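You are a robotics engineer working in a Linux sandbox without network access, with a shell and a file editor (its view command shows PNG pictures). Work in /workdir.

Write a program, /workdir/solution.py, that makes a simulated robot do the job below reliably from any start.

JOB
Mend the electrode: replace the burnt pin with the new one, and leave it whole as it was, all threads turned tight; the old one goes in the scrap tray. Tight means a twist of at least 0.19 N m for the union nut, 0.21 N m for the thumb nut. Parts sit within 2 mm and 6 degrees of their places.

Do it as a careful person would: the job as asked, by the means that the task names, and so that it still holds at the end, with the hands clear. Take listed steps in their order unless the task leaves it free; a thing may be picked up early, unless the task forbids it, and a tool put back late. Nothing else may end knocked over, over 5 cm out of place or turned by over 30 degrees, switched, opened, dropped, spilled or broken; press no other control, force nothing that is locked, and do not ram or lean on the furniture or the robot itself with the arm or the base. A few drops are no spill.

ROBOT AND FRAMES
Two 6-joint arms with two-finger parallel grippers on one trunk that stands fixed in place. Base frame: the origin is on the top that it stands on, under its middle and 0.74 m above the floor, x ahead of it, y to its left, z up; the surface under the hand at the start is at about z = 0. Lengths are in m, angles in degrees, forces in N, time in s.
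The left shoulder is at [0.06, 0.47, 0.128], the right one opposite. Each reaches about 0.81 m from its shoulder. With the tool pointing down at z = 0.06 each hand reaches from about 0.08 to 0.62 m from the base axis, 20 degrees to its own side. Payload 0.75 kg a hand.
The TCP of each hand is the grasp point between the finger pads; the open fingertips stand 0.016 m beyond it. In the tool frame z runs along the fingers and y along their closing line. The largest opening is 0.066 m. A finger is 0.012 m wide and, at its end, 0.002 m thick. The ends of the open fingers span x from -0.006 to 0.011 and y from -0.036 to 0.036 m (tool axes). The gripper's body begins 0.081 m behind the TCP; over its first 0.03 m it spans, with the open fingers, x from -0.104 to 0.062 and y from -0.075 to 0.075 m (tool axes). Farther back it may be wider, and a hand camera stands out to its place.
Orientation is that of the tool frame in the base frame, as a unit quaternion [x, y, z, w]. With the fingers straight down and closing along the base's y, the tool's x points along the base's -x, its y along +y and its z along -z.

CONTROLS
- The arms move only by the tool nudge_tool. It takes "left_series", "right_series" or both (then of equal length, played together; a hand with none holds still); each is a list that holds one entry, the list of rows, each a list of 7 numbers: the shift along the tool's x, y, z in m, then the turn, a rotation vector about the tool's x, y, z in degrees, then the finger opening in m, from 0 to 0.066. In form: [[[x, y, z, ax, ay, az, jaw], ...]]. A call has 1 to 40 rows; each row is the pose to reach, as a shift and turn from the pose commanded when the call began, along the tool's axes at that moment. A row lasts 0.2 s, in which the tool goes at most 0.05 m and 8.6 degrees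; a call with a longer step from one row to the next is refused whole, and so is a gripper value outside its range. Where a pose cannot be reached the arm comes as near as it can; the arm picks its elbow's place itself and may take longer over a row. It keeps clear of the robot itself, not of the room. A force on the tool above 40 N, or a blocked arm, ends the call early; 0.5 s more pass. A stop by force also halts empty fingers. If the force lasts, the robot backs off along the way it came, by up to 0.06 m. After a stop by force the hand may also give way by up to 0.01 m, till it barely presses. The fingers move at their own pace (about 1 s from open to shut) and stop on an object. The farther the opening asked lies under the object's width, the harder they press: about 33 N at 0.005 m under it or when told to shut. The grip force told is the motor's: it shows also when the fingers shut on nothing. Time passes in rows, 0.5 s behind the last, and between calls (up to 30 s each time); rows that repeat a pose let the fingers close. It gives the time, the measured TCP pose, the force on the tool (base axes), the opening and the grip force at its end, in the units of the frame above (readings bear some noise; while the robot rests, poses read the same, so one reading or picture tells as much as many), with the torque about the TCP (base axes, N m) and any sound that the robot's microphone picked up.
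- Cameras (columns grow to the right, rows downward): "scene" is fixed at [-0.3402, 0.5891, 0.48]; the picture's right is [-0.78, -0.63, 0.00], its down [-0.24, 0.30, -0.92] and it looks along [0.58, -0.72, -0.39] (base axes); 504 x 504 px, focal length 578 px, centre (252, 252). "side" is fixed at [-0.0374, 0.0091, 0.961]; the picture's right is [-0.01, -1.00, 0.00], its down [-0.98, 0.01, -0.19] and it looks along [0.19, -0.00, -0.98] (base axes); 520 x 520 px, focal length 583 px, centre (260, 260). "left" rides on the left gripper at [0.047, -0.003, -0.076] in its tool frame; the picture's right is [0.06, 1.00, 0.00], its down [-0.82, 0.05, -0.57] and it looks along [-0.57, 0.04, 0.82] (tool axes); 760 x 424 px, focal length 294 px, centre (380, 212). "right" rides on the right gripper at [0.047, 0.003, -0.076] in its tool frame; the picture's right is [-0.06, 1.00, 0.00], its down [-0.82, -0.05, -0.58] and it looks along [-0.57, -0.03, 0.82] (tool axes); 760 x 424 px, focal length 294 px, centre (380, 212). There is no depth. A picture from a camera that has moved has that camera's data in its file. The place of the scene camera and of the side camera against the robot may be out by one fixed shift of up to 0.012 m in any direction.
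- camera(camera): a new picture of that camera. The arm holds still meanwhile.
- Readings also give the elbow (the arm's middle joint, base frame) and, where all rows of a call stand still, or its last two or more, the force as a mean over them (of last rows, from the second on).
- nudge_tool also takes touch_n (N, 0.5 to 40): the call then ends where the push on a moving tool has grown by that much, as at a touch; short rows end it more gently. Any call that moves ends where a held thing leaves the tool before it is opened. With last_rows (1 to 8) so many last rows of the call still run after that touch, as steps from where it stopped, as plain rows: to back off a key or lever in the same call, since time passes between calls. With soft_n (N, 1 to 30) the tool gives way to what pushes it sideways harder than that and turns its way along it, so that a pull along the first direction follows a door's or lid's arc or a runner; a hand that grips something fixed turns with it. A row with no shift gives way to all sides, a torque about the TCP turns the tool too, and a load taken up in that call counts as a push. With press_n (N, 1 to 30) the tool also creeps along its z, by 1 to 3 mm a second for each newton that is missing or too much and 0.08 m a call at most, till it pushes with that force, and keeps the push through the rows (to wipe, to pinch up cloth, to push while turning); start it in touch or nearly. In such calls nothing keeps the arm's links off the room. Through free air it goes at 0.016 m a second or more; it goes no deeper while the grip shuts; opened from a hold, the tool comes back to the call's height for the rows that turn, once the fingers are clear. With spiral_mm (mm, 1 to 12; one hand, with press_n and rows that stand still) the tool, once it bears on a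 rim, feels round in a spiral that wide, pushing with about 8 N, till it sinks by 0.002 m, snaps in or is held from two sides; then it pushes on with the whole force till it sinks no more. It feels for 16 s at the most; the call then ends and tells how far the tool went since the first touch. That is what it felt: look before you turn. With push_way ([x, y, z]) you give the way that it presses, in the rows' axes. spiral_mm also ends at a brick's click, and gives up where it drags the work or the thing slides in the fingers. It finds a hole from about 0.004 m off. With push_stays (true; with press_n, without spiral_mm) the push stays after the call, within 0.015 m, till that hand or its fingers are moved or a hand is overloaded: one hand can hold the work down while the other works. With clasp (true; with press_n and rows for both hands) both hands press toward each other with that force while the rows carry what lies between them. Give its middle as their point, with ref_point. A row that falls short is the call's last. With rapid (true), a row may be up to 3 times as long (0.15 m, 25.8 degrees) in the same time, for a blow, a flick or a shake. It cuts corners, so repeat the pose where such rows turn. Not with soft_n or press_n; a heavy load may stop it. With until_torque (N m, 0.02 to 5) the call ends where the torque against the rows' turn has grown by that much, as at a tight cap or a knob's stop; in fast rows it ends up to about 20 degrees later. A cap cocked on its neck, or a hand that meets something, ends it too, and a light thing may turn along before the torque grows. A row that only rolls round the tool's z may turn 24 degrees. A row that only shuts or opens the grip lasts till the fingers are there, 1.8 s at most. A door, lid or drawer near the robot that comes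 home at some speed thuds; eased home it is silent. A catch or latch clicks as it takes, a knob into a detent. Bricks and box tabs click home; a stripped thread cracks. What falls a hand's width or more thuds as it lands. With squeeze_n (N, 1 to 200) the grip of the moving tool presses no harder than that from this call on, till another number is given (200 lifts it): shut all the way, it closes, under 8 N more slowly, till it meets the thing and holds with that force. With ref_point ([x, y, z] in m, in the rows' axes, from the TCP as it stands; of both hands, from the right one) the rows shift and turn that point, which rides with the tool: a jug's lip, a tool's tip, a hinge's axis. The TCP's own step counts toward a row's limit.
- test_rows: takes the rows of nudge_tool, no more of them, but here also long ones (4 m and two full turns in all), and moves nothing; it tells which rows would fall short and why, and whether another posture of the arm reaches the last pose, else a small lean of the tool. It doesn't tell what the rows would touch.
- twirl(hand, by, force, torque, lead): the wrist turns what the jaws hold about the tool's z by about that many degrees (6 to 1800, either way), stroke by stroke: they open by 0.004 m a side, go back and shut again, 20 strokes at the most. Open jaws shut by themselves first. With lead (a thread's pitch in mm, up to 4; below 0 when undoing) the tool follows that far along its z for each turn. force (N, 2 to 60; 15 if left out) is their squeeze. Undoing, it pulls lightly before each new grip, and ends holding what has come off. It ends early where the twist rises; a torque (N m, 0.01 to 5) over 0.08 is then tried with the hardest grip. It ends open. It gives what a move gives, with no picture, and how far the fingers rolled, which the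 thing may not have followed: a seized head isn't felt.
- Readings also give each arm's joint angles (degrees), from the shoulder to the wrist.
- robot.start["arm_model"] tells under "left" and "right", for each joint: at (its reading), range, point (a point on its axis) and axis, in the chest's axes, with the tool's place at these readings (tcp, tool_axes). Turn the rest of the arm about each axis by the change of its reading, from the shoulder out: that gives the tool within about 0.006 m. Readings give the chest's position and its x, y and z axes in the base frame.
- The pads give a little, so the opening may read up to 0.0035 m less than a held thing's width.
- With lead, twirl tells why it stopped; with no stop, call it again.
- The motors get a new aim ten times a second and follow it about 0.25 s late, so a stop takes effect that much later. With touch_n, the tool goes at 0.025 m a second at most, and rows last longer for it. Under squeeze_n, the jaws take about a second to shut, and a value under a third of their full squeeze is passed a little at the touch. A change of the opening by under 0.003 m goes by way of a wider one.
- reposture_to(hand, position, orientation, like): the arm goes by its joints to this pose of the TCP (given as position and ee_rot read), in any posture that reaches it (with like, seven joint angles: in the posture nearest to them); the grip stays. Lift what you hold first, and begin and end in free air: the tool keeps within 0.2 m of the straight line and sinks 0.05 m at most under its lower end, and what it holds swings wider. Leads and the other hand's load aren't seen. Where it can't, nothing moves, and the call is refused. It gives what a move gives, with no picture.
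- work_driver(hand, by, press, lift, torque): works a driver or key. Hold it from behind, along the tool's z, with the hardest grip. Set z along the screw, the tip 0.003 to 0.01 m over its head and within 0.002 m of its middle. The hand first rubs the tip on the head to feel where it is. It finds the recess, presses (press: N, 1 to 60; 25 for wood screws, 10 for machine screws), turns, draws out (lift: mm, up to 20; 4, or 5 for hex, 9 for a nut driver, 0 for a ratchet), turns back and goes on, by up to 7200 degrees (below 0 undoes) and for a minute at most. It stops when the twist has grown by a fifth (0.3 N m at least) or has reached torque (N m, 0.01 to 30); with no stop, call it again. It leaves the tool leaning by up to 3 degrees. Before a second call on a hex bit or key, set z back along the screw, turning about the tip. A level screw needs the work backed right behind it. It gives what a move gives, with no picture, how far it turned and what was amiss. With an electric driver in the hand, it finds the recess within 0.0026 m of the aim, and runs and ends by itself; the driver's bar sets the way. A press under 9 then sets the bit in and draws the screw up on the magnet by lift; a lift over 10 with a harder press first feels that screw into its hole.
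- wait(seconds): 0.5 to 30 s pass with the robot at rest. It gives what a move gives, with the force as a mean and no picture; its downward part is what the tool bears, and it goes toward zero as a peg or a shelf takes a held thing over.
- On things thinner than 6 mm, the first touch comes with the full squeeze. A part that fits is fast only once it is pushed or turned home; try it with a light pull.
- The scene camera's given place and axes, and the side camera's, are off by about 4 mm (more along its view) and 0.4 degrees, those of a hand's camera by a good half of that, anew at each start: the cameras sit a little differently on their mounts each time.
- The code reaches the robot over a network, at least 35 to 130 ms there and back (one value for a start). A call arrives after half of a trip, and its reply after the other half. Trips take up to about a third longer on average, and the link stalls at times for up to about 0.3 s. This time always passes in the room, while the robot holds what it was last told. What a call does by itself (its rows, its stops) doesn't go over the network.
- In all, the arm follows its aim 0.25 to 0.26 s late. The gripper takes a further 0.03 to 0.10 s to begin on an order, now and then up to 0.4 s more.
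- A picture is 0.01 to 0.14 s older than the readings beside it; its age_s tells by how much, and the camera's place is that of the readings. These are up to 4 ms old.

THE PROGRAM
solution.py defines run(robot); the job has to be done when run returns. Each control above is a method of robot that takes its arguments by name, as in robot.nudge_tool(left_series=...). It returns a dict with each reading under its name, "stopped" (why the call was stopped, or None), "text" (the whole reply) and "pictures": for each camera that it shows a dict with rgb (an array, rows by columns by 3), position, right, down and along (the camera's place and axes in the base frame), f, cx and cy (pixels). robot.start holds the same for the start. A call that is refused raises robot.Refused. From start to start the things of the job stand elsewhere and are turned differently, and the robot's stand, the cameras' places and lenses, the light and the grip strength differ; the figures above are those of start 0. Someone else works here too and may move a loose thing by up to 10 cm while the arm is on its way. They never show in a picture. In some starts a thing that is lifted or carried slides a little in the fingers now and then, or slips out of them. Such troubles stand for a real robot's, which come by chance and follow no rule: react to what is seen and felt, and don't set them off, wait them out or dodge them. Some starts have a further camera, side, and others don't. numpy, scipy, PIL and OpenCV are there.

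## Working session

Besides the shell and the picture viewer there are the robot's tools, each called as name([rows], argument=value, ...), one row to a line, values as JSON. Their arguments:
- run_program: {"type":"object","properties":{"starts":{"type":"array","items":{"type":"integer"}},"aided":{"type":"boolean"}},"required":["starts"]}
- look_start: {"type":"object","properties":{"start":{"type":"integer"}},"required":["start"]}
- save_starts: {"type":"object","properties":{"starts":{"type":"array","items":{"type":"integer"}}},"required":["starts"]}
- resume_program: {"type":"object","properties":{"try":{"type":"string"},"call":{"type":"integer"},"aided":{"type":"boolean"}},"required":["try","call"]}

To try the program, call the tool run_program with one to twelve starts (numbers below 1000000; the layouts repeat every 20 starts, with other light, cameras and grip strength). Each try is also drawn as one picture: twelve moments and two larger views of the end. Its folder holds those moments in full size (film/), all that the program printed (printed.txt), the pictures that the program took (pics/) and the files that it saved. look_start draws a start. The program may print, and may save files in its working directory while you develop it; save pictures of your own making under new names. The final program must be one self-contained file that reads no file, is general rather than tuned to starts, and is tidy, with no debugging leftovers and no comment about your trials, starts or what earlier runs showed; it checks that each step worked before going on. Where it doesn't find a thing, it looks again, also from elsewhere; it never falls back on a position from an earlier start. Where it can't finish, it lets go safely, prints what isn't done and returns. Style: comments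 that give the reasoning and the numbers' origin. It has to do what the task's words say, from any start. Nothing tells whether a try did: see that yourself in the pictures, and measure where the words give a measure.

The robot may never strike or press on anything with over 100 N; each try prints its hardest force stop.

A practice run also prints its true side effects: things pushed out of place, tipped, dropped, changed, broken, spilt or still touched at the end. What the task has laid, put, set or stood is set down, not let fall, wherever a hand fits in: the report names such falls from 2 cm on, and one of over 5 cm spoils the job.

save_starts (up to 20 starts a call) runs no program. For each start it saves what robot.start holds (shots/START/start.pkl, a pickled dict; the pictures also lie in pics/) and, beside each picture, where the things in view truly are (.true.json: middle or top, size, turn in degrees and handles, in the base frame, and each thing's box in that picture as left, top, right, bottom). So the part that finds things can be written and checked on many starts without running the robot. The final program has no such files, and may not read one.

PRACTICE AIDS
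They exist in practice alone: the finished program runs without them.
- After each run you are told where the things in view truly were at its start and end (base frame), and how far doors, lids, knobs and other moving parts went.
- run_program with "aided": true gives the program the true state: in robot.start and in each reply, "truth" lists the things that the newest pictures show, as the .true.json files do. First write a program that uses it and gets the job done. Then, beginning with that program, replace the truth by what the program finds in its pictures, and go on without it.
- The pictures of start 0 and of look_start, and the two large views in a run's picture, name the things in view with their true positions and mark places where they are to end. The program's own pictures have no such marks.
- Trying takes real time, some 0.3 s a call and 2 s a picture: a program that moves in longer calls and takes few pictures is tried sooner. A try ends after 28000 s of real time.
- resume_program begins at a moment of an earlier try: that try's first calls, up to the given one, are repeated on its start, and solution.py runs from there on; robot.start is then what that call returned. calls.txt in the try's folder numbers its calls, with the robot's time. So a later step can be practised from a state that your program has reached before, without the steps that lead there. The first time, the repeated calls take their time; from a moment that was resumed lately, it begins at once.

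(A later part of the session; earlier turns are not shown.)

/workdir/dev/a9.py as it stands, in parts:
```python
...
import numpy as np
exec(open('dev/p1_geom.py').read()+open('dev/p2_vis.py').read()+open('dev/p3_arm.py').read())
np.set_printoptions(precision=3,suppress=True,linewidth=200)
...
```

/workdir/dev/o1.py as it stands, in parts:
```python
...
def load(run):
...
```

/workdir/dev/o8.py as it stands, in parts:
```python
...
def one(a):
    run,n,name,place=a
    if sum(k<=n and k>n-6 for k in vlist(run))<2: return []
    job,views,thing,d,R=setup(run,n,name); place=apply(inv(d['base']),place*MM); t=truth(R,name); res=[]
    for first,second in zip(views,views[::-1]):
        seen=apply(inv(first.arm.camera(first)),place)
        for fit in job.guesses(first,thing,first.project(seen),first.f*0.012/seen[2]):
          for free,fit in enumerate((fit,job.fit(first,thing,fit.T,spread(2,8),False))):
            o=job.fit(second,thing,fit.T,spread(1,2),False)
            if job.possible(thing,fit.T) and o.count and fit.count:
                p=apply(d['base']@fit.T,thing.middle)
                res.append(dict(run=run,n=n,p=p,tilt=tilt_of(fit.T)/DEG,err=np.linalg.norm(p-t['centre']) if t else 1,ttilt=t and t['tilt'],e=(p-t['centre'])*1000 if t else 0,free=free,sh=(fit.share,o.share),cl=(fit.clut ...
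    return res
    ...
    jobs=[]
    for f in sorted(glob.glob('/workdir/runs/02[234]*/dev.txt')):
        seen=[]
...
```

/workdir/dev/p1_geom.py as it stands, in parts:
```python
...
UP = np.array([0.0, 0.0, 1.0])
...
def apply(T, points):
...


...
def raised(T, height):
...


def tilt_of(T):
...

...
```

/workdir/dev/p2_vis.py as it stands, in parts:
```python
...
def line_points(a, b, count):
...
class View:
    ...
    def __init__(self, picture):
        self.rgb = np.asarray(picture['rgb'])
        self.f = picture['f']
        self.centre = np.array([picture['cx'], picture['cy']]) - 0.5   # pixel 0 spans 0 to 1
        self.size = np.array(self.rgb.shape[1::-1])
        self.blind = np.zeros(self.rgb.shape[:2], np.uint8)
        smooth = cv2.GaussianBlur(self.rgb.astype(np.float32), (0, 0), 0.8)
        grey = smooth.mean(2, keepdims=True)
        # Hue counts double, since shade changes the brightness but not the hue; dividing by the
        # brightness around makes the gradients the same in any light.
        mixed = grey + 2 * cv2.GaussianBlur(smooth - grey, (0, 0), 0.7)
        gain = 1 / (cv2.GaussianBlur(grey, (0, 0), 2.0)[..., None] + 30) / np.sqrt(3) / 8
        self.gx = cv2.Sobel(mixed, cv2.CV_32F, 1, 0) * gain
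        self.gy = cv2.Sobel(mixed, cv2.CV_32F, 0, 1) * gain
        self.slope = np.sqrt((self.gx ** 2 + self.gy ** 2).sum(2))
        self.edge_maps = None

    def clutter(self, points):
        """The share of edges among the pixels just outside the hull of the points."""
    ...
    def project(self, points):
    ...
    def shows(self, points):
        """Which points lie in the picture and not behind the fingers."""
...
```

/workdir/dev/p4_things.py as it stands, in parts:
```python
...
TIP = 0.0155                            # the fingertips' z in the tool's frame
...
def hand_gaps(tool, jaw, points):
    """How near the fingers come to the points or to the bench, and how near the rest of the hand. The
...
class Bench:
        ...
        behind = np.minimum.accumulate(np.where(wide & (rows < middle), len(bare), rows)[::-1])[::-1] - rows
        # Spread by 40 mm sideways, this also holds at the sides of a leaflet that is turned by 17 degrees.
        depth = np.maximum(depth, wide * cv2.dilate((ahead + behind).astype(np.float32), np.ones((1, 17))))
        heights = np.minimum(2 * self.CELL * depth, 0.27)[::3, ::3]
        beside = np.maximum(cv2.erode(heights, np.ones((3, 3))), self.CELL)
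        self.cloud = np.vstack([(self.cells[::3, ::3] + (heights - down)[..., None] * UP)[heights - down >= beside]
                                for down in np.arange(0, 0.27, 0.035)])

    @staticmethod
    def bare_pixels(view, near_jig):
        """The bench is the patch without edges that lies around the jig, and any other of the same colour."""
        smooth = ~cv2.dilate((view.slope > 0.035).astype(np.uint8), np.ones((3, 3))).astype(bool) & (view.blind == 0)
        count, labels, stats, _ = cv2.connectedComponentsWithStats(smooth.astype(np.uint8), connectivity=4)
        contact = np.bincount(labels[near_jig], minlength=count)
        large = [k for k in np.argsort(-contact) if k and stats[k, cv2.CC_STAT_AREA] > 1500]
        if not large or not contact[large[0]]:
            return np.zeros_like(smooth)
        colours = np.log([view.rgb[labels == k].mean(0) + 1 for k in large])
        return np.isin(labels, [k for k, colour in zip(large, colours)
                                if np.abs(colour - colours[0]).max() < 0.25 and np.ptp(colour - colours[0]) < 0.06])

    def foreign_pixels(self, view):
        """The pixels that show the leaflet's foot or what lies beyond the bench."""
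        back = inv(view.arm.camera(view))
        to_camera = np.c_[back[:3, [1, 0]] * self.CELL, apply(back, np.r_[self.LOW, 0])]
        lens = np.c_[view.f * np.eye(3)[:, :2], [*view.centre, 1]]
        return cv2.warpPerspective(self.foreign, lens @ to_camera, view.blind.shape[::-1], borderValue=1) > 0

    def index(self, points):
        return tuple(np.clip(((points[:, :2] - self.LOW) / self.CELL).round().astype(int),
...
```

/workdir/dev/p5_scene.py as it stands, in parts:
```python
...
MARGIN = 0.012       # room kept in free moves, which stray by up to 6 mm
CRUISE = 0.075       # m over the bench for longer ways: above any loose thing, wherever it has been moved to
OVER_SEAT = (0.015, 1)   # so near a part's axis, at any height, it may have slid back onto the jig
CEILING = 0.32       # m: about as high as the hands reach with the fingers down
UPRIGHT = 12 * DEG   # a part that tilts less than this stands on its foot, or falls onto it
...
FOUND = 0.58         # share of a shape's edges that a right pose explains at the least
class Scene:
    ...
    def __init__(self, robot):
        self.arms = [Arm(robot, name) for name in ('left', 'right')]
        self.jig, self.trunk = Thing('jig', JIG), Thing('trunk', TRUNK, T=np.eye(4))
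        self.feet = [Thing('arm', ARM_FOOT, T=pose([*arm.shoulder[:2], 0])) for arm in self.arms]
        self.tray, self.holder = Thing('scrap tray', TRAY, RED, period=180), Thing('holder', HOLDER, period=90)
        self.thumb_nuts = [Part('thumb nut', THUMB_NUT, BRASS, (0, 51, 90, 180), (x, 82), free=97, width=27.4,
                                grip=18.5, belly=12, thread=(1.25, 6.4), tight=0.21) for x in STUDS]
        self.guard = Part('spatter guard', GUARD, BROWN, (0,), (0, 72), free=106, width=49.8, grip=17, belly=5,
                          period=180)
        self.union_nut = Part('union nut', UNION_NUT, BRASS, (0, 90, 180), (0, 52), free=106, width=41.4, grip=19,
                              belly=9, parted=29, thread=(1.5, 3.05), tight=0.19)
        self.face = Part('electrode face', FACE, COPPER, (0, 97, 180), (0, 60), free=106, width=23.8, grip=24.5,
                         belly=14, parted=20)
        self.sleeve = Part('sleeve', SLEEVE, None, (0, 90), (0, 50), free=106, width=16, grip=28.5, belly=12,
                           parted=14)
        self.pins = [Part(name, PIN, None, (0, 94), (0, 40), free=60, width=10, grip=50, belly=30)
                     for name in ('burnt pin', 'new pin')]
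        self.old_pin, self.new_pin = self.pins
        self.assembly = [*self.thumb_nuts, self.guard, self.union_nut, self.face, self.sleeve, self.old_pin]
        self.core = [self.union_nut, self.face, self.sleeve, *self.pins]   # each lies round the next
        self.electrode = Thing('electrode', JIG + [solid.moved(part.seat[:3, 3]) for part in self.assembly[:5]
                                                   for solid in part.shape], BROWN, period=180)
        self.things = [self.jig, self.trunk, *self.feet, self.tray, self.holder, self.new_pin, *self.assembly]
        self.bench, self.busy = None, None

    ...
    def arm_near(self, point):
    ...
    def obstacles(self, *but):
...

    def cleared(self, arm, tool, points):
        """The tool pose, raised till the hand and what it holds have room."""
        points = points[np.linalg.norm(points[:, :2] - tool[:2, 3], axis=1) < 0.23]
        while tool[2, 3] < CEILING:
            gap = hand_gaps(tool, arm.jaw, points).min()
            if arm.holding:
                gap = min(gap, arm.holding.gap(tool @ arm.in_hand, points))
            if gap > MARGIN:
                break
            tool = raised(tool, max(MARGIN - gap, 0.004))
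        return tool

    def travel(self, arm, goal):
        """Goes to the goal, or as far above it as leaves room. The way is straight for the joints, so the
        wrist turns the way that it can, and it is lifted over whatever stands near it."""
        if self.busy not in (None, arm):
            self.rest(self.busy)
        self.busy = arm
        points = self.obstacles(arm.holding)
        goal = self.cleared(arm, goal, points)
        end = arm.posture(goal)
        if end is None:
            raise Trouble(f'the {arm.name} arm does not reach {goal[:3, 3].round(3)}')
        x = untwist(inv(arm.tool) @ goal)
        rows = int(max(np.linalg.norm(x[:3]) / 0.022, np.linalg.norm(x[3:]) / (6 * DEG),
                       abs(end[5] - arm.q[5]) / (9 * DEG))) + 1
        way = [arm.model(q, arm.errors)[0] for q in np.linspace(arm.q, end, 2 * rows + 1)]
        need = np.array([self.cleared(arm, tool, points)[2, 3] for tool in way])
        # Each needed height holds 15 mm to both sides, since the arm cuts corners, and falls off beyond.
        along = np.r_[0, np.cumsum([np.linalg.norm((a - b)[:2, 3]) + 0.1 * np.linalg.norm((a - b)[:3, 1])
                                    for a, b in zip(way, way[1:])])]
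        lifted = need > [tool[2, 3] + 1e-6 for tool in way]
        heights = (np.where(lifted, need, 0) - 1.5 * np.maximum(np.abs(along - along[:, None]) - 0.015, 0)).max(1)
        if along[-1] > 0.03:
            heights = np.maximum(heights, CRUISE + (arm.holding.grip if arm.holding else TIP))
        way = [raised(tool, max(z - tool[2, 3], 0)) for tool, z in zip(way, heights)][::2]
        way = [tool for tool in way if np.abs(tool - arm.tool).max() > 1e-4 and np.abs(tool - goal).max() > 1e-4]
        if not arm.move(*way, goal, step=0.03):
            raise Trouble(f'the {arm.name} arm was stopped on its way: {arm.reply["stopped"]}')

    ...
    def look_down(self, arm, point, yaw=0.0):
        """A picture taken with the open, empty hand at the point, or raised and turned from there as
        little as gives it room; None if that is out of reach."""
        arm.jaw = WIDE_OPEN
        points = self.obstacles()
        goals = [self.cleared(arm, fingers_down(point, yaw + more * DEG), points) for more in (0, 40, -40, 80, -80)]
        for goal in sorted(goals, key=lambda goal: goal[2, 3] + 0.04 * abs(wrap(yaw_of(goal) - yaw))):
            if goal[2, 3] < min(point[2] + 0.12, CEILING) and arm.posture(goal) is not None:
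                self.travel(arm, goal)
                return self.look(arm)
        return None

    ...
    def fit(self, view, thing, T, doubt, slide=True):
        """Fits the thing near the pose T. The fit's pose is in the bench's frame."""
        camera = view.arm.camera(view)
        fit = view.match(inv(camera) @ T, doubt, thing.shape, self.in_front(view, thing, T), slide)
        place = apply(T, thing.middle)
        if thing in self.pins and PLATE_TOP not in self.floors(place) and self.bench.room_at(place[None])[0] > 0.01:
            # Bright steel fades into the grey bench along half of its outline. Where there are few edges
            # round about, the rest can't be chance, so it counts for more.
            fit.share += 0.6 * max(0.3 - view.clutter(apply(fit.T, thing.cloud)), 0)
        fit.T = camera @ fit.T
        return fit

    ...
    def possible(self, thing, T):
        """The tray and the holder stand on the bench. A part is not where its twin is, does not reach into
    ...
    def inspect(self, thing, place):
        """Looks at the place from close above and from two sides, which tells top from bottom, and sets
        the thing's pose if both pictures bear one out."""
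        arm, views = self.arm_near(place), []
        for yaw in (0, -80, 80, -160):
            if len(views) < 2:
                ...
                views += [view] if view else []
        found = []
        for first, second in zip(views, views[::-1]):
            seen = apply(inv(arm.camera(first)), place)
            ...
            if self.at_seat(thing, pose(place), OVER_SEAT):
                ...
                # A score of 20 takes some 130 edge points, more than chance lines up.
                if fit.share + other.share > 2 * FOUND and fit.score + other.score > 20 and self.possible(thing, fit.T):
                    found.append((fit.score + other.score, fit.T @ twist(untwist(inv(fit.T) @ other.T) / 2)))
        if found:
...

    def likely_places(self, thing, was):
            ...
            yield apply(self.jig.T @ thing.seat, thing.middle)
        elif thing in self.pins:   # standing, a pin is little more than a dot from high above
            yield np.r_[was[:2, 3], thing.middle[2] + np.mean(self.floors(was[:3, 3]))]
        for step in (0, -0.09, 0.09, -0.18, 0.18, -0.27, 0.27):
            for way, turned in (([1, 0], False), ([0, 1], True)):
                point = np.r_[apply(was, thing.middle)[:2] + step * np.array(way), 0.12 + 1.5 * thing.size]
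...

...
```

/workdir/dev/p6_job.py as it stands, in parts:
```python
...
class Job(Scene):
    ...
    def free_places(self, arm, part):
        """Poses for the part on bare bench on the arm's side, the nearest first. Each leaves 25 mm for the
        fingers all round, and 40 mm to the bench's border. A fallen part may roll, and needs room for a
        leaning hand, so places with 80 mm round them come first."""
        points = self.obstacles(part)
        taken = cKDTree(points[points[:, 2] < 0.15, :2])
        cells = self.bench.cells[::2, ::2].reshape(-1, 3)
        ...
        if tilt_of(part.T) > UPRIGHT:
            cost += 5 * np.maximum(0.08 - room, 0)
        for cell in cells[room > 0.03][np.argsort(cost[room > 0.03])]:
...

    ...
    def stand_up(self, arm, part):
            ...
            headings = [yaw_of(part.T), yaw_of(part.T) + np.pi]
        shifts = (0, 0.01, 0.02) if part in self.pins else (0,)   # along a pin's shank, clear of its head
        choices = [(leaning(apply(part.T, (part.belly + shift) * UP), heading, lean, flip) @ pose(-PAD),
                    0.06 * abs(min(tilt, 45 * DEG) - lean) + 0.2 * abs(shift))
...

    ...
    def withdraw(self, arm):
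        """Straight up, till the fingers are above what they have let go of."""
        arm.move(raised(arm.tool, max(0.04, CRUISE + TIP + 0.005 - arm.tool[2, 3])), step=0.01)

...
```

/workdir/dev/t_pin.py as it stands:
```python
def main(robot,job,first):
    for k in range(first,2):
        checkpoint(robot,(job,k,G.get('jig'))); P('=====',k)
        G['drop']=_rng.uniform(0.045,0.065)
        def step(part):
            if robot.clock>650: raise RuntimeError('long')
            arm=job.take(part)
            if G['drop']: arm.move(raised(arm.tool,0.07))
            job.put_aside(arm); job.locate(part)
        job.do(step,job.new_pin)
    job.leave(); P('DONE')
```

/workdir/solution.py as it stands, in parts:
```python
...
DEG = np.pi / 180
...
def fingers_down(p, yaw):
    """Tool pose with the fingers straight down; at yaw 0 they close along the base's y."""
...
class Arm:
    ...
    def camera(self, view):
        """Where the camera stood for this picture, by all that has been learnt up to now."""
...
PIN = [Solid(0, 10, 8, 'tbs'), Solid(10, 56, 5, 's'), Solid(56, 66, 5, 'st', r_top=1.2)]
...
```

View /tmp/m.png

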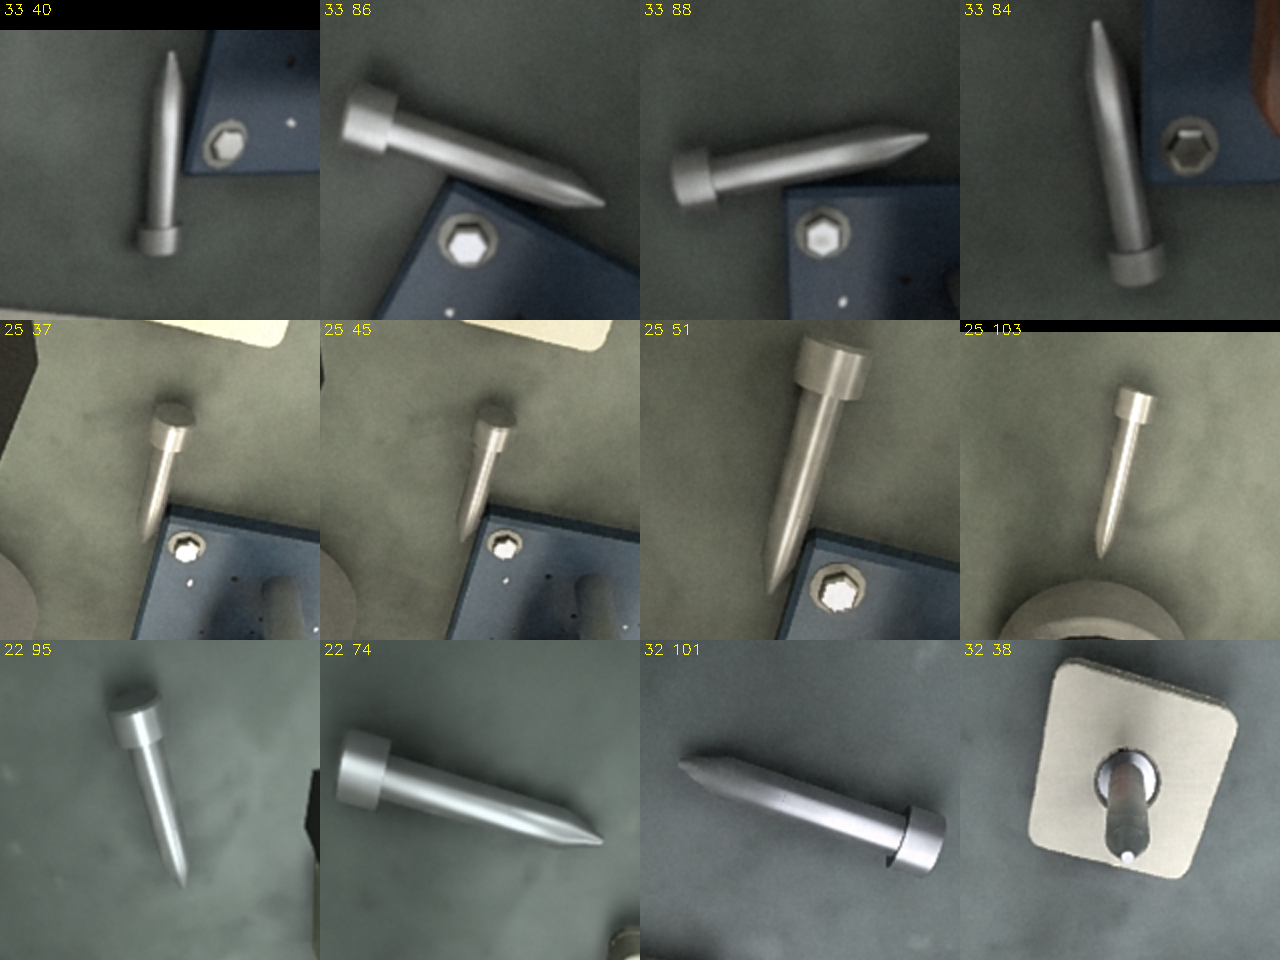

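```bash
cd /workdir; python3 - <<'E'
p='dev/p2_vis.py'; s=open(p).read()
old="""        self.edge_maps = None

"""
new="""        self.grey, self.edge_maps = grey[..., 0], None

    def streak(self, foot, top, r):
        \"\"\"The share of a rod of radius r that is clearly brighter inside than at both of its sides.\"\"\"
        axis, way = line_points(foot, top, 12)
        across = np.cross(axis, way)
        across *= r / np.linalg.norm(across, axis=1, keepdims=True)
        at = self.project(axis + np.array([-1.1, 1.1, -0.4, 0, 0.4])[:, None, None] * across).astype(np.float32)
        grey = cv2.remap(self.grey, at[..., 0], at[..., 1], cv2.INTER_LINEAR) + 1
        return (np.clip((grey[2:].max(0) / grey[:2].max(0) - 1.05) / 0.2, 0, 1) * self.shows(axis)).mean()

"""
assert s.count(old)==1; s=s.replace(old,new); open(p,'w').write(s)
p='dev/p5_scene.py'; s=open(p).read()
old=s[s.index("        place = apply(T, thing.middle)\n        if thing in self.pins and PLATE"):s.index("        fit.T = camera @ fit.T\n")]
new="""        if thing in self.pins:
            fit.raw = fit.share; fit.streak = view.streak(*apply(fit.T, np.outer([0.012, 0.056], UP)), 0.005); fit.clutter = view.clutter(apply(fit.T, thing.cloud))
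            fit.share += 0.6 * max(0.3 - fit.clutter, 0) if tilt_of(T) < UPRIGHT else 0.2 * fit.streak
"""
s=s.replace(old,new); open(p,'w').write(s)
p='dev/o8.py'; s=open(p).read()
s=s.replace("sh=(fit.share,o.share),","sh=(fit.raw,o.raw),st=(fit.streak,o.streak),tot=(fit.share,o.share),").replace("02[234]*","02[2345]*")
open(p,'w').write(s)
E
cat > /tmp/d.py <<'E'
import pickle,numpy as np,collections
np.set_printoptions(precision=2,suppress=True,linewidth=200)
D=pickle.load(open('/tmp/pins.pkl','rb'))
G=collections.defaultdict(list)
for r in D: G[r['run'],r['n']].append(r)
for k,L in G.items():
    T=[r for r in L if r['err']<0.005 and abs(r['tilt']-r['ttilt'])<8]
    if T:
        b=max(L,key=lambda r:sum((s-0.45)*c for s,c in zip(r['tot'],r['ct'])))
        print(k[0][2:3],k[0][-2:],k[1],b['e'].round(1),round(b['tilt']),b['ttilt'],f"raw {np.mean(b['sh']):.2f} st {np.round(b['st'],1)} tot {np.round(b['tot'],2)}")
F=sorted([r for r in D if r['err']>0.045 and sum((s-0.45)*c for s,c in zip(r['tot'],r['ct']))>15],key=lambda r:-sum(r['tot']))
for r in F[:25]: print(r['run'],r['n'],(r['p']*1000).round(),round(r['tilt']),f"raw {np.mean(r['sh']):.2f} st {np.round(r['st'],1)} tot {np.round(r['tot'],2)}",r['ct'])
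E
time python3 dev/o8.py; python3 /tmp/d.py
```

```text
268
2 28 309 [ 0.4 -0.6  1. ] 113 113 raw 0.60 st [1.  0.9] tot [0.77 0.82]
2 28 334 [ 0.3  0.1 -1.7] 93 94 raw 0.56 st [1.  0.9] tot [0.76 0.73]
2 37 261 [ 0.3  0.  -2. ] 1 0 raw 0.73 st [0. 0.] tot [0.83 0.63]
2 37 307 [-0.7 -0.4 -0.9] 94 94 raw 0.48 st [1. 1.] tot [0.69 0.67]
3 33 41 [ 0.9  0.1 -0.9] 92 94 raw 0.66 st [1. 1.] tot [0.88 0.84]
3 33 56 [-0.2  0.4  0.2] 94 94 raw 0.58 st [1. 1.] tot [0.83 0.73]
3 33 73 [ 0.5  0.5 -0.8] 94 94 raw 0.53 st [1. 1.] tot [0.75 0.71]
3 33 90 [ 2.4 -1.2  0.5] 92 94 raw 0.58 st [0.6 1. ] tot [0.68 0.8 ]
3 33 104 [ 0.3 -0.2 -1.1] 94 94 raw 0.53 st [1. 1.] tot [0.79 0.68]
3 33 122 [ 0.8  0.4 -2. ] 93 94 raw 0.51 st [1. 1.] tot [0.79 0.63]
3 33 141 [ 2.4 -1.6  2.5] 89 94 raw 0.57 st [0.4 1. ] tot [0.62 0.81]
3 35 65 [0.1 0.1 0.5] 0 0 raw 0.69 st [0.2 0. ] tot [0.75 0.76]
4 22 66 [ 1.4  0.2 -0.4] 118 113 raw 0.58 st [1. 1.] tot [0.82 0.74]
4 22 89 [-0.1  0.8 -1. ] 94 94 raw 0.62 st [1. 1.] tot [0.87 0.77]
4 22 120 [-0.   0.8 -1. ] 94 94 raw 0.62 st [1. 1.] tot [0.89 0.74]
4 22 144 [ 0.3  0.8 -2.5] 95 94 raw 0.65 st [1. 1.] tot [0.9 0.8]
4 22 163 [-0.7  1.9  0.3] 1 0 raw 0.58 st [0.  0.4] tot [0.69 0.77]
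4 25 42 [-0.2 -0.3 -1.5] 116 113 raw 0.55 st [0.9 1. ] tot [0.75 0.73]
4 25 67 [-1.1 -1.  -1.6] 95 94 raw 0.64 st [1. 1.] tot [0.79 0.88]
4 25 84 [-0.6 -1.3 -1.9] 95 94 raw 0.63 st [1. 1.] tot [0.82 0.84]
4 25 96 [-3.7 -1.1  0.5] 94 94 raw 0.54 st [0. 1.] tot [0.54 0.73]
4 25 120 [-1.3 -0.5 -1.9] 95 94 raw 0.65 st [1. 1.] tot [0.81 0.89]
4 25 138 [-2.7 -1.  -2.1] 96 94 raw 0.60 st [0.9 1. ] tot [0.75 0.83]
4 25 168 [-1.5 -1.7 -0.8] 94 94 raw 0.56 st [1. 1.] tot [0.79 0.73]
4 25 196 [-1.1 -1.4 -2. ] 95 94 raw 0.63 st [1. 1.] tot [0.79 0.86]
4 25 214 [-1.6 -1.4 -2.6] 96 94 raw 0.64 st [1. 1.] tot [0.84 0.85]
4 25 233 [-1.3 -1.2 -1.2] 97 94 raw 0.66 st [0.8 1. ] tot [0.81 0.87]
4 25 252 [-1.2 -0.9 -1. ] 95 94 raw 0.65 st [1. 1.] tot [0.82 0.89]
4 25 265 [-4.7  0.2  2.8] 92 94 raw 0.60 st [0. 0.] tot [0.62 0.58]
4 25 288 [-1.7 -0.9 -1.9] 95 94 raw 0.63 st [1. 1.] tot [0.79 0.86]
4 25 316 [-0.9 -0.4 -1.9] 95 94 raw 0.60 st [1. 1.] tot [0.8  0.81]
4 32 74 [ 0.7 -1.1 -0.1] 93 94 raw 0.56 st [1. 1.] tot [0.71 0.81]
4 32 95 [-0.1 -1.8  3.4] 86 94 raw 0.52 st [1. 1.] tot [0.74 0.71]
4 32 208 [-1.7 -0.1  0.4] 93 94 raw 0.59 st [1. 1.] tot [0.75 0.82]
4 32 232 [ 0.2  1.9 -0.9] 94 94 raw 0.48 st [1. 1.] tot [0.67 0.68]
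4 32 259 [ 1.8 -1.4 -2.5] 95 94 raw 0.60 st [1. 1.] tot [0.85 0.76]
4 32 280 [ 1.2 -0.7  0.2] 1 0 raw 0.74 st [0. 0.] tot [0.89 0.92]
4 33 43 [ 0.   0.5 -1.8] 95 94 raw 0.63 st [1. 1.] tot [0.78 0.87]
4 33 55 [ 0.1 -1.  -0.4] 93 94 raw 0.54 st [1. 1.] tot [0.78 0.71]
4 33 67 [-8.9 -4.   0.5] 93 94 raw 0.32 st [0.9 1. ] tot [0.47 0.54]
4 33 73 [ 0.3  1.1 -1.5] 93 94 raw 0.55 st [1. 1.] tot [0.7  0.81]
4 33 102 [-2.2  0.4  0.8] 90 94 raw 0.54 st [1. 1.] tot [0.64 0.83]
4 33 124 [-1.   0.8 -1.2] 94 94 raw 0.49 st [1. 1.] tot [0.79 0.6 ]
5 22 44 [ 0.8 -0.4 -0.7] 95 94 raw 0.54 st [1. 1.] tot [0.66 0.83]
5 22 72 [ 1.6  0.4 -0.7] 94 94 raw 0.65 st [1. 1.] tot [0.85 0.85]
5 22 101 [ 1.  -0.3 -1.3] 95 94 raw 0.53 st [1. 1.] tot [0.89 0.58]
5 22 123 [1.3 0.1 0. ] 1 0 raw 0.64 st [0.  0.4] tot [0.84 0.76]
5 22 163 [ 1.8  0.1 -0.8] 94 94 raw 0.59 st [1. 1.] tot [0.67 0.91]
5 22 201 [ 1.7 -0.7  0.1] 0 0 raw 0.64 st [0. 0.] tot [0.77 0.85]
5 25 51 [-0.1 -0.3 -1. ] 94 94 raw 0.58 st [1. 1.] tot [0.72 0.85]
5 25 76 [-0.9 -2.2 -0.2] 93 94 raw 0.55 st [1. 1.] tot [0.75 0.75]
5 25 103 [-3.1  0.1 -2.2] 96 94 raw 0.52 st [1. 1.] tot [0.66 0.78]
5 25 212 [-2.  -1.2 -1.3] 95 94 raw 0.51 st [1. 1.] tot [0.79 0.64]
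5 32 74 [0.  0.1 4.4] 87 94 raw 0.57 st [1. 1.] tot [0.77 0.78]
5 32 101 [ 3.4 -0.4 -0.9] 93 94 raw 0.64 st [1. 1.] tot [0.95 0.73]
5 32 118 [ 3.4 -1.7  0.2] 1 0 raw 0.75 st [0. 0.] tot [0.9  0.93]
5 33 44 [-0.2 -0.3 -0.8] 94 94 raw 0.51 st [1. 1.] tot [0.74 0.68]
5 33 76 [ 0.1  0.2 -0.8] 91 94 raw 0.54 st [1. 1.] tot [0.74 0.74]
5 33 80 [-0.5 -0.3 -1. ] 93 94 raw 0.51 st [1. 1.] tot [0.74 0.69]
5 33 86 [ 0.5  0.5 -1.7] 97 94 raw 0.59 st [1. 1.] tot [0.76 0.82]
5 33 92 [-0.7  0.2 -0.4] 93 94 raw 0.57 st [1. 1.] tot [0.77 0.77]
5 33 96 [ 0.2  0.3 -1.1] 94 94 raw 0.53 st [1. 1.] tot [0.73 0.73]
5 33 184 [-9.3  2.5 13.6] 65 94 raw 0.43 st [1. 1.] tot [0.68 0.57]
5 33 194 [ 0.6  0.7 -1.8] 96 94 raw 0.58 st [1. 1.] tot [0.74 0.82]
023_start37 352 [ 50. -78.  34.] 17 raw 0.59 st [1.  0.8] tot [0.99 0.54] (100, 99)
023_start28 44 [99. 73. 34.] 18 raw 0.57 st [0.5 1. ] tot [0.7  0.75] (21, 96)
024_start32 105 [140.  74.  34.] 20 raw 0.53 st [1.  0.4] tot [1.   0.34] (88, 88)
023_start37 313 [54. 81. 33.] 21 raw 0.53 st [1.  0.4] tot [0.98 0.37] (83, 95)
023_start37 313 [53. 81. 34.] 20 raw 0.54 st [1.  0.3] tot [1.01 0.33] (80, 98)
024_start32 176 [140. -74.  34.] 18 raw 0.52 st [0.9 0.4] tot [0.97 0.35] (89, 89)
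024_start32 105 [140.  74.  34.] 20 raw 0.52 st [1.  0.4] tot [0.98 0.34] (89, 89)
023_start37 313 [48. 74. 34.] 20 raw 0.52 st [1.  0.4] tot [0.91 0.41] (87, 96)
023_start28 44 [99. 74. 34.] 20 raw 0.51 st [0.7 0.7] tot [0.88 0.41] (99, 99)
023_start28 109 [98. 74. 32.] 8 raw 0.60 st [1.  0.8] tot [0.66 0.63] (93, 95)
024_start22 179 [ 99. -73.  34.] 18 raw 0.50 st [1.  0.4] tot [0.99 0.3 ] (95, 94)
025_start25 119 [93. 74. 44.] 20 raw 0.51 st [1.  0.2] tot [0.82 0.44] (120, 140)
023_start28 50 [105.  81.  34.] 19 raw 0.49 st [1.  0.4] tot [0.95 0.31] (94, 113)
023_start37 352 [ 46. -76.  44.] 19 raw 0.48 st [1.  0.5] tot [0.91 0.34] (122, 164)
025_start25 131 [100.  72.  34.] 16 raw 0.53 st [0.5 0.5] tot [0.88 0.37] (81, 95)
023_start28 50 [103.  81.  34.] 18 raw 0.49 st [1.  0.4] tot [0.94 0.32] (93, 114)
025_start25 119 [93. 74. 44.] 21 raw 0.51 st [0.9 0.2] tot [0.8  0.45] (120, 141)
023_start37 270 [44. 15. 33.] 24 raw 0.48 st [0.4 1. ] tot [0.71 0.53] (41, 61)
025_start25 131 [98. 74. 34.] 19 raw 0.51 st [0.7 0.4] tot [0.91 0.31] (91, 99)
024_start33 148 [185. -77.  44.] 19 raw 0.53 st [0.4 0.4] tot [0.8  0.42] (116, 126)
022_start37 366 [-56. 423.  33.] 1 raw 0.48 st [0. 0.] tot [0.67 0.55] (31, 83)
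024_start32 180 [ 55. -80.  33.] 19 raw 0.48 st [1.  0.3] tot [0.95 0.27] (94, 110)
023_start37 352 [ 47. -76.  44.] 20 raw 0.46 st [1.  0.4] tot [0.88 0.34] (135, 164)
023_start37 222 [53. 80. 34.] 20 raw 0.47 st [1.  0.3] tot [0.9  0.31] (90, 108)
024_start32 176 [138. -76.  34.] 20 raw 0.47 st [1.  0.4] tot [0.88 0.33] (95, 95)
real	8m21.720s
user	16m29.831s
sys	0m3.021s
```

```bash
cd /workdir; python3 - <<'E'
p='dev/p5_scene.py'; s=open(p).read()
old=s[s.index("        if thing in self.pins:\n            fit.raw"):s.index("        fit.T = camera @ fit.T\n")]
new="""        # A pin's polished steel fades into the bench along half of its outline, so more has to speak for it:
        # lying, the streak of light on its shank; standing, that few edges are about that chance could line up.
        if thing in self.pins and tilt_of(T) > 45 * DEG:
            fit.share += 0.2 * view.streak(*apply(fit.T, np.outer([PIN[1].z0, PIN[1].z1], UP)), PIN[1].r)
        elif thing in self.pins and tilt_of(T) < UPRIGHT:
            fit.share += 0.6 * max(0.3 - view.clutter(apply(fit.T, thing.cloud)), 0)
"""
s=s.replace(old,new)
old="""        goals = [self.cleared(arm, fingers_down(point, yaw + more * DEG), points) for more in (0, 40, -40, 80, -80)]
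"""
new="""        goals = [self.cleared(arm, fingers_down(point, yaw + more * DEG), points) for more in range(-160, 161, 40)]
"""
assert old in s; s=s.replace(old,new)
old=s[s.index("        arm, views = self.arm_near(place), []\n"):s.index("        found = []\n        for first, second")]
new="""        arm = self.arm_near(place)
        views = [self.look_down(arm, place + (0.035 + thing.size) * UP, yaw * arm.side * DEG) for yaw in (0, -80)]
        if None in views:
            return False
"""
s=s.replace(old,new)
old="""                if fit.share + other.share > 2 * FOUND and fit.score + other.score > 20 and self.possible(thing, fit.T):
"""
new="""                if fit.share + other.share > 2 * FOUND and other.share > FOUND - 0.08 \\
                        and fit.score + other.score > 20 and self.possible(thing, fit.T):
"""
assert old in s; s=s.replace(old,new)
open(p,'w').write(s)
E
python3 - <<'E'
import pickle
L=pickle.load(open('/workdir/runs/025_start22/log.pkl','rb'))
calls=[(n,name,k) for n,name,k,r in L if 90<=n<=93]
for n,name,k,r in L:
    if 86<=n<=93: print(n,name,{a:(b if 'series' not in a else len(b[0])) for a,b in k.items()},r['right_position'],r['right_force'],r['right_opening'],r['text'][-150:] if 'heard' in r['text'] else '')
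src=f"calls={calls!r}\n"+'''
def run(robot):
    def pin():
        r=robot.camera(camera='right'); print([(t['centre'],t['tilt']) for t in r['truth'] if t['name']=='new pin'])
    pin()
    for n,name,k in calls:
        if name=='nudge_tool':
            getattr(robot,name)(**k); print(n,end=' '); pin()
'''
open('/workdir/solution.py','w').write(src)
E
```

```text
Traceback (most recent call last):
  File "<stdin>", line 5, in <module>
KeyError: 'right_position'
```

resume_program(try="025_start22", call=89, aided=true)

```text
start 22: the program ran to its end; ended at 225 s after 1 calls; force stops 0; side effects: nutel pin is still touched; picture: runs/026_start22/film.png
truly, at the start (base frame, m): new pin middle [0.21, -0.19, 0.037], turned -90.0 degrees; copper electrode face middle [0.15, 0.0, 0.074], turned -90.0 degrees; spatter guard middle [0.15, 0.0, 0.077], turned -90.0 degrees; union nut middle [0.15, 0.0, 0.061], turned -90.0 degrees; thumb nut middle [0.15, 0.058, 0.091], turned -90.0 degrees; thumb nut middle [0.15, -0.058, 0.091], turned -90.0 degrees; burnt pin middle [0.15, 0.0, 0.073], turned -90.0 degrees; scrap tray top [0.21, 0.26, 0.004], turned -87.0 degrees; leaflet middle [0.452, 0.028, 0.133], turned -92.0 degrees; scrap tray middle [0.21, 0.26, 0.014], turned -87.0 degrees
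truly, at the end (base frame, m): new pin middle [0.287, -0.277, 0.033], turned -76.0 degrees; copper electrode face middle [0.15, 0.0, 0.074], turned -90.0 degrees; spatter guard middle [0.15, 0.0, 0.077], turned -90.0 degrees; union nut middle [0.15, 0.0, 0.061], turned -90.0 degrees; thumb nut middle [0.15, 0.058, 0.091], turned -90.0 degrees; thumb nut middle [0.15, -0.058, 0.091], turned -90.0 degrees; burnt pin middle [0.15, 0.0, 0.073], turned -90.0 degrees; scrap tray top [0.21, 0.26, 0.004], turned -87.0 degrees; scrap tray middle [0.21, 0.26, 0.014], turned -87.0 degrees; leaflet middle [0.452, 0.028, 0.133], turned -92.0 degrees
0 retries; 0 searches; <run_path>.Trouble: the right arm does not reach [ 0.3 -0.3  0.3] | real 3 cpu 0
```

```bash
cd /workdir; python3 - <<'E'
import pickle
L=pickle.load(open('/workdir/runs/025_start22/log.pkl','rb'))
calls=[(n,name,k) for n,name,k,r in L if 90<=n<=94]
for n,name,k,r in L:
    if 86<=n<=94 and name=='nudge_tool': print(n,name,{a:(b if 'series' not in a else len(b[0])) for a,b in k.items()},r['right_position'],r['right_force'],r['right_opening'])
src=f"calls={calls!r}\n"+'''
def run(robot):
    def pin():
        r=robot.camera(camera='right'); print([(t['centre'],t['tilt']) for t in r['truth'] if t['name']=='new pin'])
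    pin()
    for n,name,k in calls:
        if name=='nudge_tool':
            getattr(robot,name)(**k); print(n,end=' '); pin()
'''
open('/workdir/solution.py','w').write(src)
E
```

```text
87 nudge_tool {'right_series': 6} [0.2777, -0.2684, 0.0541] [-0.4, -0.3, -1.3] 0.0087
88 nudge_tool {'right_series': 8, 'touch_n': 15} [0.2806, -0.2683, 0.0434] [-2.3, -2.0, 6.5] 0.0087
89 nudge_tool {'right_series': 6, 'touch_n': 15} [0.2809, -0.2676, 0.043] [-1.2, -1.2, 3.0] 0.0087
90 nudge_tool {'right_series': 2} [0.2802, -0.268, 0.0417] [-1.5, -2.7, 2.9] 0.0238
91 nudge_tool {'right_series': 11} [0.2829, -0.2686, 0.0978] [-1.2, -0.8, 3.7] 0.0238
92 nudge_tool {'right_series': 17} [0.2927, -0.2775, 0.0961] [4.8, 3.6, -0.3] 0.0661
94 nudge_tool {'right_series': 17} [0.2956, -0.2757, 0.1007] [4.4, 3.4, -0.7] 0.0661
```

resume_program(try="025_start22", call=89, aided=true)

```text
start 22: the program ran to its end; ended at 236 s after 9 calls; force stops 0; side effects: none; picture: runs/027_start22/film.png
truly, at the start (base frame, m): new pin middle [0.21, -0.19, 0.037], turned -90.0 degrees; copper electrode face middle [0.15, 0.0, 0.074], turned -90.0 degrees; spatter guard middle [0.15, 0.0, 0.077], turned -90.0 degrees; union nut middle [0.15, 0.0, 0.061], turned -90.0 degrees; thumb nut middle [0.15, 0.058, 0.091], turned -90.0 degrees; thumb nut middle [0.15, -0.058, 0.091], turned -90.0 degrees; burnt pin middle [0.15, 0.0, 0.073], turned -90.0 degrees; scrap tray top [0.21, 0.26, 0.004], turned -87.0 degrees; leaflet middle [0.452, 0.028, 0.133], turned -92.0 degrees; scrap tray middle [0.21, 0.26, 0.014], turned -87.0 degrees
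truly, at the end (base frame, m): new pin middle [0.287, -0.244, 0.007], turned 19.0 degrees; copper electrode face middle [0.15, 0.0, 0.074], turned -90.0 degrees; spatter guard middle [0.15, 0.0, 0.077], turned -90.0 degrees; union nut middle [0.15, 0.0, 0.061], turned -90.0 degrees; thumb nut middle [0.15, 0.058, 0.091], turned -90.0 degrees; thumb nut middle [0.15, -0.058, 0.091], turned -90.0 degrees; burnt pin middle [0.15, 0.0, 0.073], turned -90.0 degrees; scrap tray top [0.21, 0.26, 0.004], turned -87.0 degrees; scrap tray middle [0.21, 0.26, 0.014], turned -87.0 degrees; leaflet middle [0.452, 0.028, 0.133], turned -92.0 degrees
[([0.287, -0.277, 0.033], 1)]
90 [([0.287, -0.277, 0.033], 0)]
91 [([0.287, -0.277, 0.033], 0)]
92 [([0.287, -0.244, 0.007], 94)]
94 [([0.287, -0.244, 0.007], 94)]
```

```bash
cd /workdir; python3 - <<'E'
p='dev/p5_scene.py'; s=open(p).read()
old=s[s.index("    def cleared(self, arm, tool, points):"):s.index("    def travel(self, arm, goal):")]
new='''    @staticmethod
    def gap(arm, tool, points=np.empty((0, 3))):
        """How near the hand and what it holds come to the points or to the bench."""
        gap = hand_gaps(tool, arm.jaw, points).min()
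        return min(gap, arm.holding.gap(tool @ arm.in_hand, points)) if arm.holding else gap

    def cleared(self, arm, tool, points):
        """The tool pose, raised till the hand and what it holds have room."""
        points = points[np.linalg.norm(points[:, :2] - tool[:2, 3], axis=1) < 0.23]
        while tool[2, 3] < CEILING and (gap := self.gap(arm, tool, points)) < MARGIN:
            tool = raised(tool, max(MARGIN - gap, 0.004))
        return tool

'''
s=s.replace(old,new)
old="""            heights = np.maximum(heights, CRUISE + (arm.holding.grip if arm.holding else TIP))
"""
new="""            heights = np.maximum(heights, [tool[2, 3] + CRUISE - self.gap(arm, tool) for tool in way])
"""
assert old in s; s=s.replace(old,new)
s=s.replace("CRUISE = 0.075       # m over the bench for longer ways: above any loose thing, wherever it has been moved to","CRUISE = 0.078       # m over the bench on longer ways: that much above a standing pin, wherever it has got to")
open(p,'w').write(s)
p='dev/p6_job.py'; s=open(p).read()
s=s.replace("max(0.04, CRUISE + TIP + 0.005 - arm.tool[2, 3])","max(0.04, CRUISE + TIP - arm.tool[2, 3])")
old=s[s.index("        fingers all round, and 40 mm to the bench's border."):s.index("        points = self.obstacles(part)\n        taken = cKDTree(points[points[:, 2] < 0.15, :2])")]
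new="""        fingers all round, and 40 mm to the bench's border. A fallen part may roll, and needs room for a
        leaning hand, so places with 0.11 m round them come first.\"\"\"
"""
s=s.replace(old,new); s=s.replace("cost += 5 * np.maximum(0.08 - room, 0)","cost += 5 * np.maximum(0.11 - room, 0)")
old="""        shifts = (0, 0.01, 0.02) if part in self.pins else (0,)   # along a pin's shank, clear of its head
"""
new="""        shifts = (0, -0.012, -0.024) if part in self.pins else (0,)   # along a pin's shank, clear of its head
"""
assert old in s; s=s.replace(old,new)
open(p,'w').write(s)
p='dev/p4_things.py'; s=open(p).read()
s=s.replace("width=10, grip=50, belly=30)","width=10, grip=50, belly=45)"); open(p,'w').write(s)
E
grep -n "belly" dev/p[0-9]*.py; python3 dev/build.py hooks.py,t_drop.py,t_pin.py
```

```text
dev/p4_things.py:42:    def __init__(self, name, shape, tint, rests, seat, free, width, grip, belly, parted=0, thread=None, tight=0,
dev/p4_things.py:46:        self.free, self.width, self.grip, self.belly, self.parted = np.array([free, width, grip, belly, parted]) * MM
dev/p5_scene.py:21:                                grip=18.5, belly=12, thread=(1.25, 6.4), tight=0.21) for x in STUDS]
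dev/p5_scene.py:22:        self.guard = Part('spatter guard', GUARD, BROWN, (0,), (0, 72), free=106, width=49.8, grip=17, belly=5,
dev/p5_scene.py:25:                              belly=9, parted=29, thread=(1.5, 3.05), tight=0.19)
dev/p5_scene.py:27:                         belly=14, parted=20)
dev/p5_scene.py:28:        self.sleeve = Part('sleeve', SLEEVE, None, (0, 90), (0, 50), free=106, width=16, grip=28.5, belly=12,
dev/p5_scene.py:30:        self.pins = [Part(name, PIN, None, (0, 94), (0, 40), free=60, width=10, grip=50, belly=30)
dev/p6_job.py:135:        arm.in_hand[1, 3] -= apply(arm.in_hand, np.array([0, 0, part.belly]))[1]   # the fingers centre it
dev/p6_job.py:196:        choices = [(leaning(apply(part.T, (part.belly + shift) * UP), heading, lean, flip) @ pose(-PAD),
```

run_program(starts=[22,25,32,33], aided=true)

```text
start 22: the program ran to its end; ended at 380 s after 137 calls; force stops 0; side effects: none; picture: runs/028_start22/film.png
truly, at the start (base frame, m): new pin middle [0.21, -0.19, 0.037], turned -90.0 degrees; copper electrode face middle [0.15, 0.0, 0.074], turned -90.0 degrees; spatter guard middle [0.15, 0.0, 0.077], turned -90.0 degrees; union nut middle [0.15, 0.0, 0.061], turned -90.0 degrees; thumb nut middle [0.15, 0.058, 0.091], turned -90.0 degrees; thumb nut middle [0.15, -0.058, 0.091], turned -90.0 degrees; burnt pin middle [0.15, 0.0, 0.073], turned -90.0 degrees; scrap tray top [0.21, 0.26, 0.004], turned -87.0 degrees; leaflet middle [0.452, 0.028, 0.133], turned -92.0 degrees; scrap tray middle [0.21, 0.26, 0.014], turned -87.0 degrees
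truly, at the end (base frame, m): new pin middle [0.066, -0.163, 0.006], turned -144.0 degrees; copper electrode face middle [0.15, 0.0, 0.074], turned -90.0 degrees; spatter guard middle [0.15, 0.0, 0.077], turned -90.0 degrees; thumb nut middle [0.15, 0.058, 0.091], turned -90.0 degrees; thumb nut middle [0.15, -0.058, 0.091], turned -90.0 degrees; burnt pin middle [0.15, 0.0, 0.073], turned -90.0 degrees; scrap tray top [0.21, 0.26, 0.004], turned -87.0 degrees; scrap tray middle [0.21, 0.26, 0.014], turned -87.0 degrees; leaflet middle [0.452, 0.028, 0.133], turned -92.0 degrees
5 retries; 5 searches; <run_path>.Trouble: gave up on the new pin | real 465 cpu 83

start 25: the program ran to its end; ended at 475 s after 178 calls; force stops 0; side effects: none; picture: runs/028_start25/film.png
truly, at the start (base frame, m): new pin middle [0.09, 0.19, 0.037], turned 90.0 degrees; copper electrode face middle [0.15, 0.0, 0.074], turned 90.0 degrees; spatter guard middle [0.15, 0.0, 0.077], turned 90.0 degrees; union nut middle [0.15, 0.0, 0.061], turned 90.0 degrees; thumb nut middle [0.15, -0.058, 0.091], turned 90.0 degrees; thumb nut middle [0.15, 0.058, 0.091], turned 90.0 degrees; burnt pin middle [0.15, 0.0, 0.073], turned 90.0 degrees; scrap tray top [0.09, -0.26, 0.004], turned 93.0 degrees; scrap tray middle [0.09, -0.26, 0.014], turned 93.0 degrees
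truly, at the end (base frame, m): new pin middle [-0.068, 0.17, 0.006], turned 3.0 degrees; copper electrode face middle [0.15, 0.0, 0.074], turned 90.0 degrees; spatter guard middle [0.15, 0.0, 0.077], turned 90.0 degrees; union nut middle [0.15, 0.0, 0.061], turned 90.0 degrees; thumb nut middle [0.15, -0.058, 0.091], turned 90.0 degrees; thumb nut middle [0.15, 0.058, 0.091], turned 90.0 degrees; burnt pin middle [0.15, 0.0, 0.073], turned 90.0 degrees; scrap tray top [0.09, -0.26, 0.004], turned 93.0 degrees; leaflet middle [-0.199, -0.014, 0.133], turned 101.0 degrees; scrap tray middle [0.09, -0.26, 0.014], turned 93.0 degrees
6 retries; 6 searches; <run_path>.Trouble: gave up on the new pin | real 568 cpu 89

start 32: the program ran to its end; ended at 371 s after 127 calls; force stops 0; side effects: none; picture: runs/028_start32/film.png
truly, at the start (base frame, m): new pin middle [0.04, 0.19, 0.037], turned 90.0 degrees; copper electrode face middle [0.1, 0.0, 0.074], turned 90.0 degrees; spatter guard middle [0.1, 0.0, 0.077], turned 90.0 degrees; union nut middle [0.1, 0.0, 0.061], turned 90.0 degrees; thumb nut middle [0.1, -0.058, 0.091], turned 90.0 degrees; thumb nut middle [0.1, 0.058, 0.091], turned 90.0 degrees; burnt pin middle [0.1, 0.0, 0.073], turned 90.0 degrees; scrap tray top [0.04, -0.26, 0.004], turned 93.0 degrees; scrap tray middle [0.04, -0.26, 0.014], turned 93.0 degrees
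truly, at the end (base frame, m): new pin middle [0.019, 0.124, 0.006], turned 92.0 degrees; copper electrode face middle [0.1, 0.0, 0.074], turned 90.0 degrees; spatter guard middle [0.1, 0.0, 0.077], turned 90.0 degrees; union nut middle [0.1, 0.0, 0.061], turned 90.0 degrees; thumb nut middle [0.1, -0.058, 0.091], turned 90.0 degrees; thumb nut middle [0.1, 0.058, 0.091], turned 90.0 degrees; burnt pin middle [0.1, 0.0, 0.073], turned 90.0 degrees; scrap tray top [0.04, -0.26, 0.004], turned 93.0 degrees; leaflet middle [-0.226, 0.043, 0.133], turned 75.0 degrees; scrap tray middle [0.04, -0.26, 0.014], turned 93.0 degrees
5 retries; 5 searches; <run_path>.Trouble: gave up on the new pin | real 460 cpu 93

start 33: the program ran to its end; ended at 379 s after 144 calls; force stops 0; side effects: none; picture: runs/028_start33/film.png
truly, at the start (base frame, m): new pin middle [0.21, -0.19, 0.037], turned -90.0 degrees; copper electrode face middle [0.15, 0.0, 0.074], turned -90.0 degrees; spatter guard middle [0.15, 0.0, 0.077], turned -90.0 degrees; union nut middle [0.15, 0.0, 0.061], turned -90.0 degrees; thumb nut middle [0.15, 0.058, 0.091], turned -90.0 degrees; thumb nut middle [0.15, -0.058, 0.091], turned -90.0 degrees; burnt pin middle [0.15, 0.0, 0.073], turned -90.0 degrees; scrap tray top [0.21, 0.26, 0.004], turned -87.0 degrees; leaflet middle [0.358, -0.111, 0.133], turned -97.0 degrees; scrap tray middle [0.21, 0.26, 0.014], turned -87.0 degrees
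truly, at the end (base frame, m): new pin middle [0.092, -0.27, 0.006], turned -10.0 degrees; copper electrode face middle [0.15, 0.0, 0.074], turned -90.0 degrees; spatter guard middle [0.15, 0.0, 0.077], turned -90.0 degrees; union nut middle [0.15, 0.0, 0.061], turned -90.0 degrees; thumb nut middle [0.15, 0.058, 0.091], turned -90.0 degrees; thumb nut middle [0.15, -0.058, 0.091], turned -90.0 degrees; burnt pin middle [0.15, 0.0, 0.073], turned -90.0 degrees; scrap tray top [0.21, 0.26, 0.004], turned -87.0 degrees; scrap tray middle [0.21, 0.26, 0.014], turned -87.0 degrees; leaflet middle [0.358, -0.111, 0.133], turned -97.0 degrees
5 retries; 5 searches; <run_path>.Trouble: gave up on the new pin | real 473 cpu 86
```

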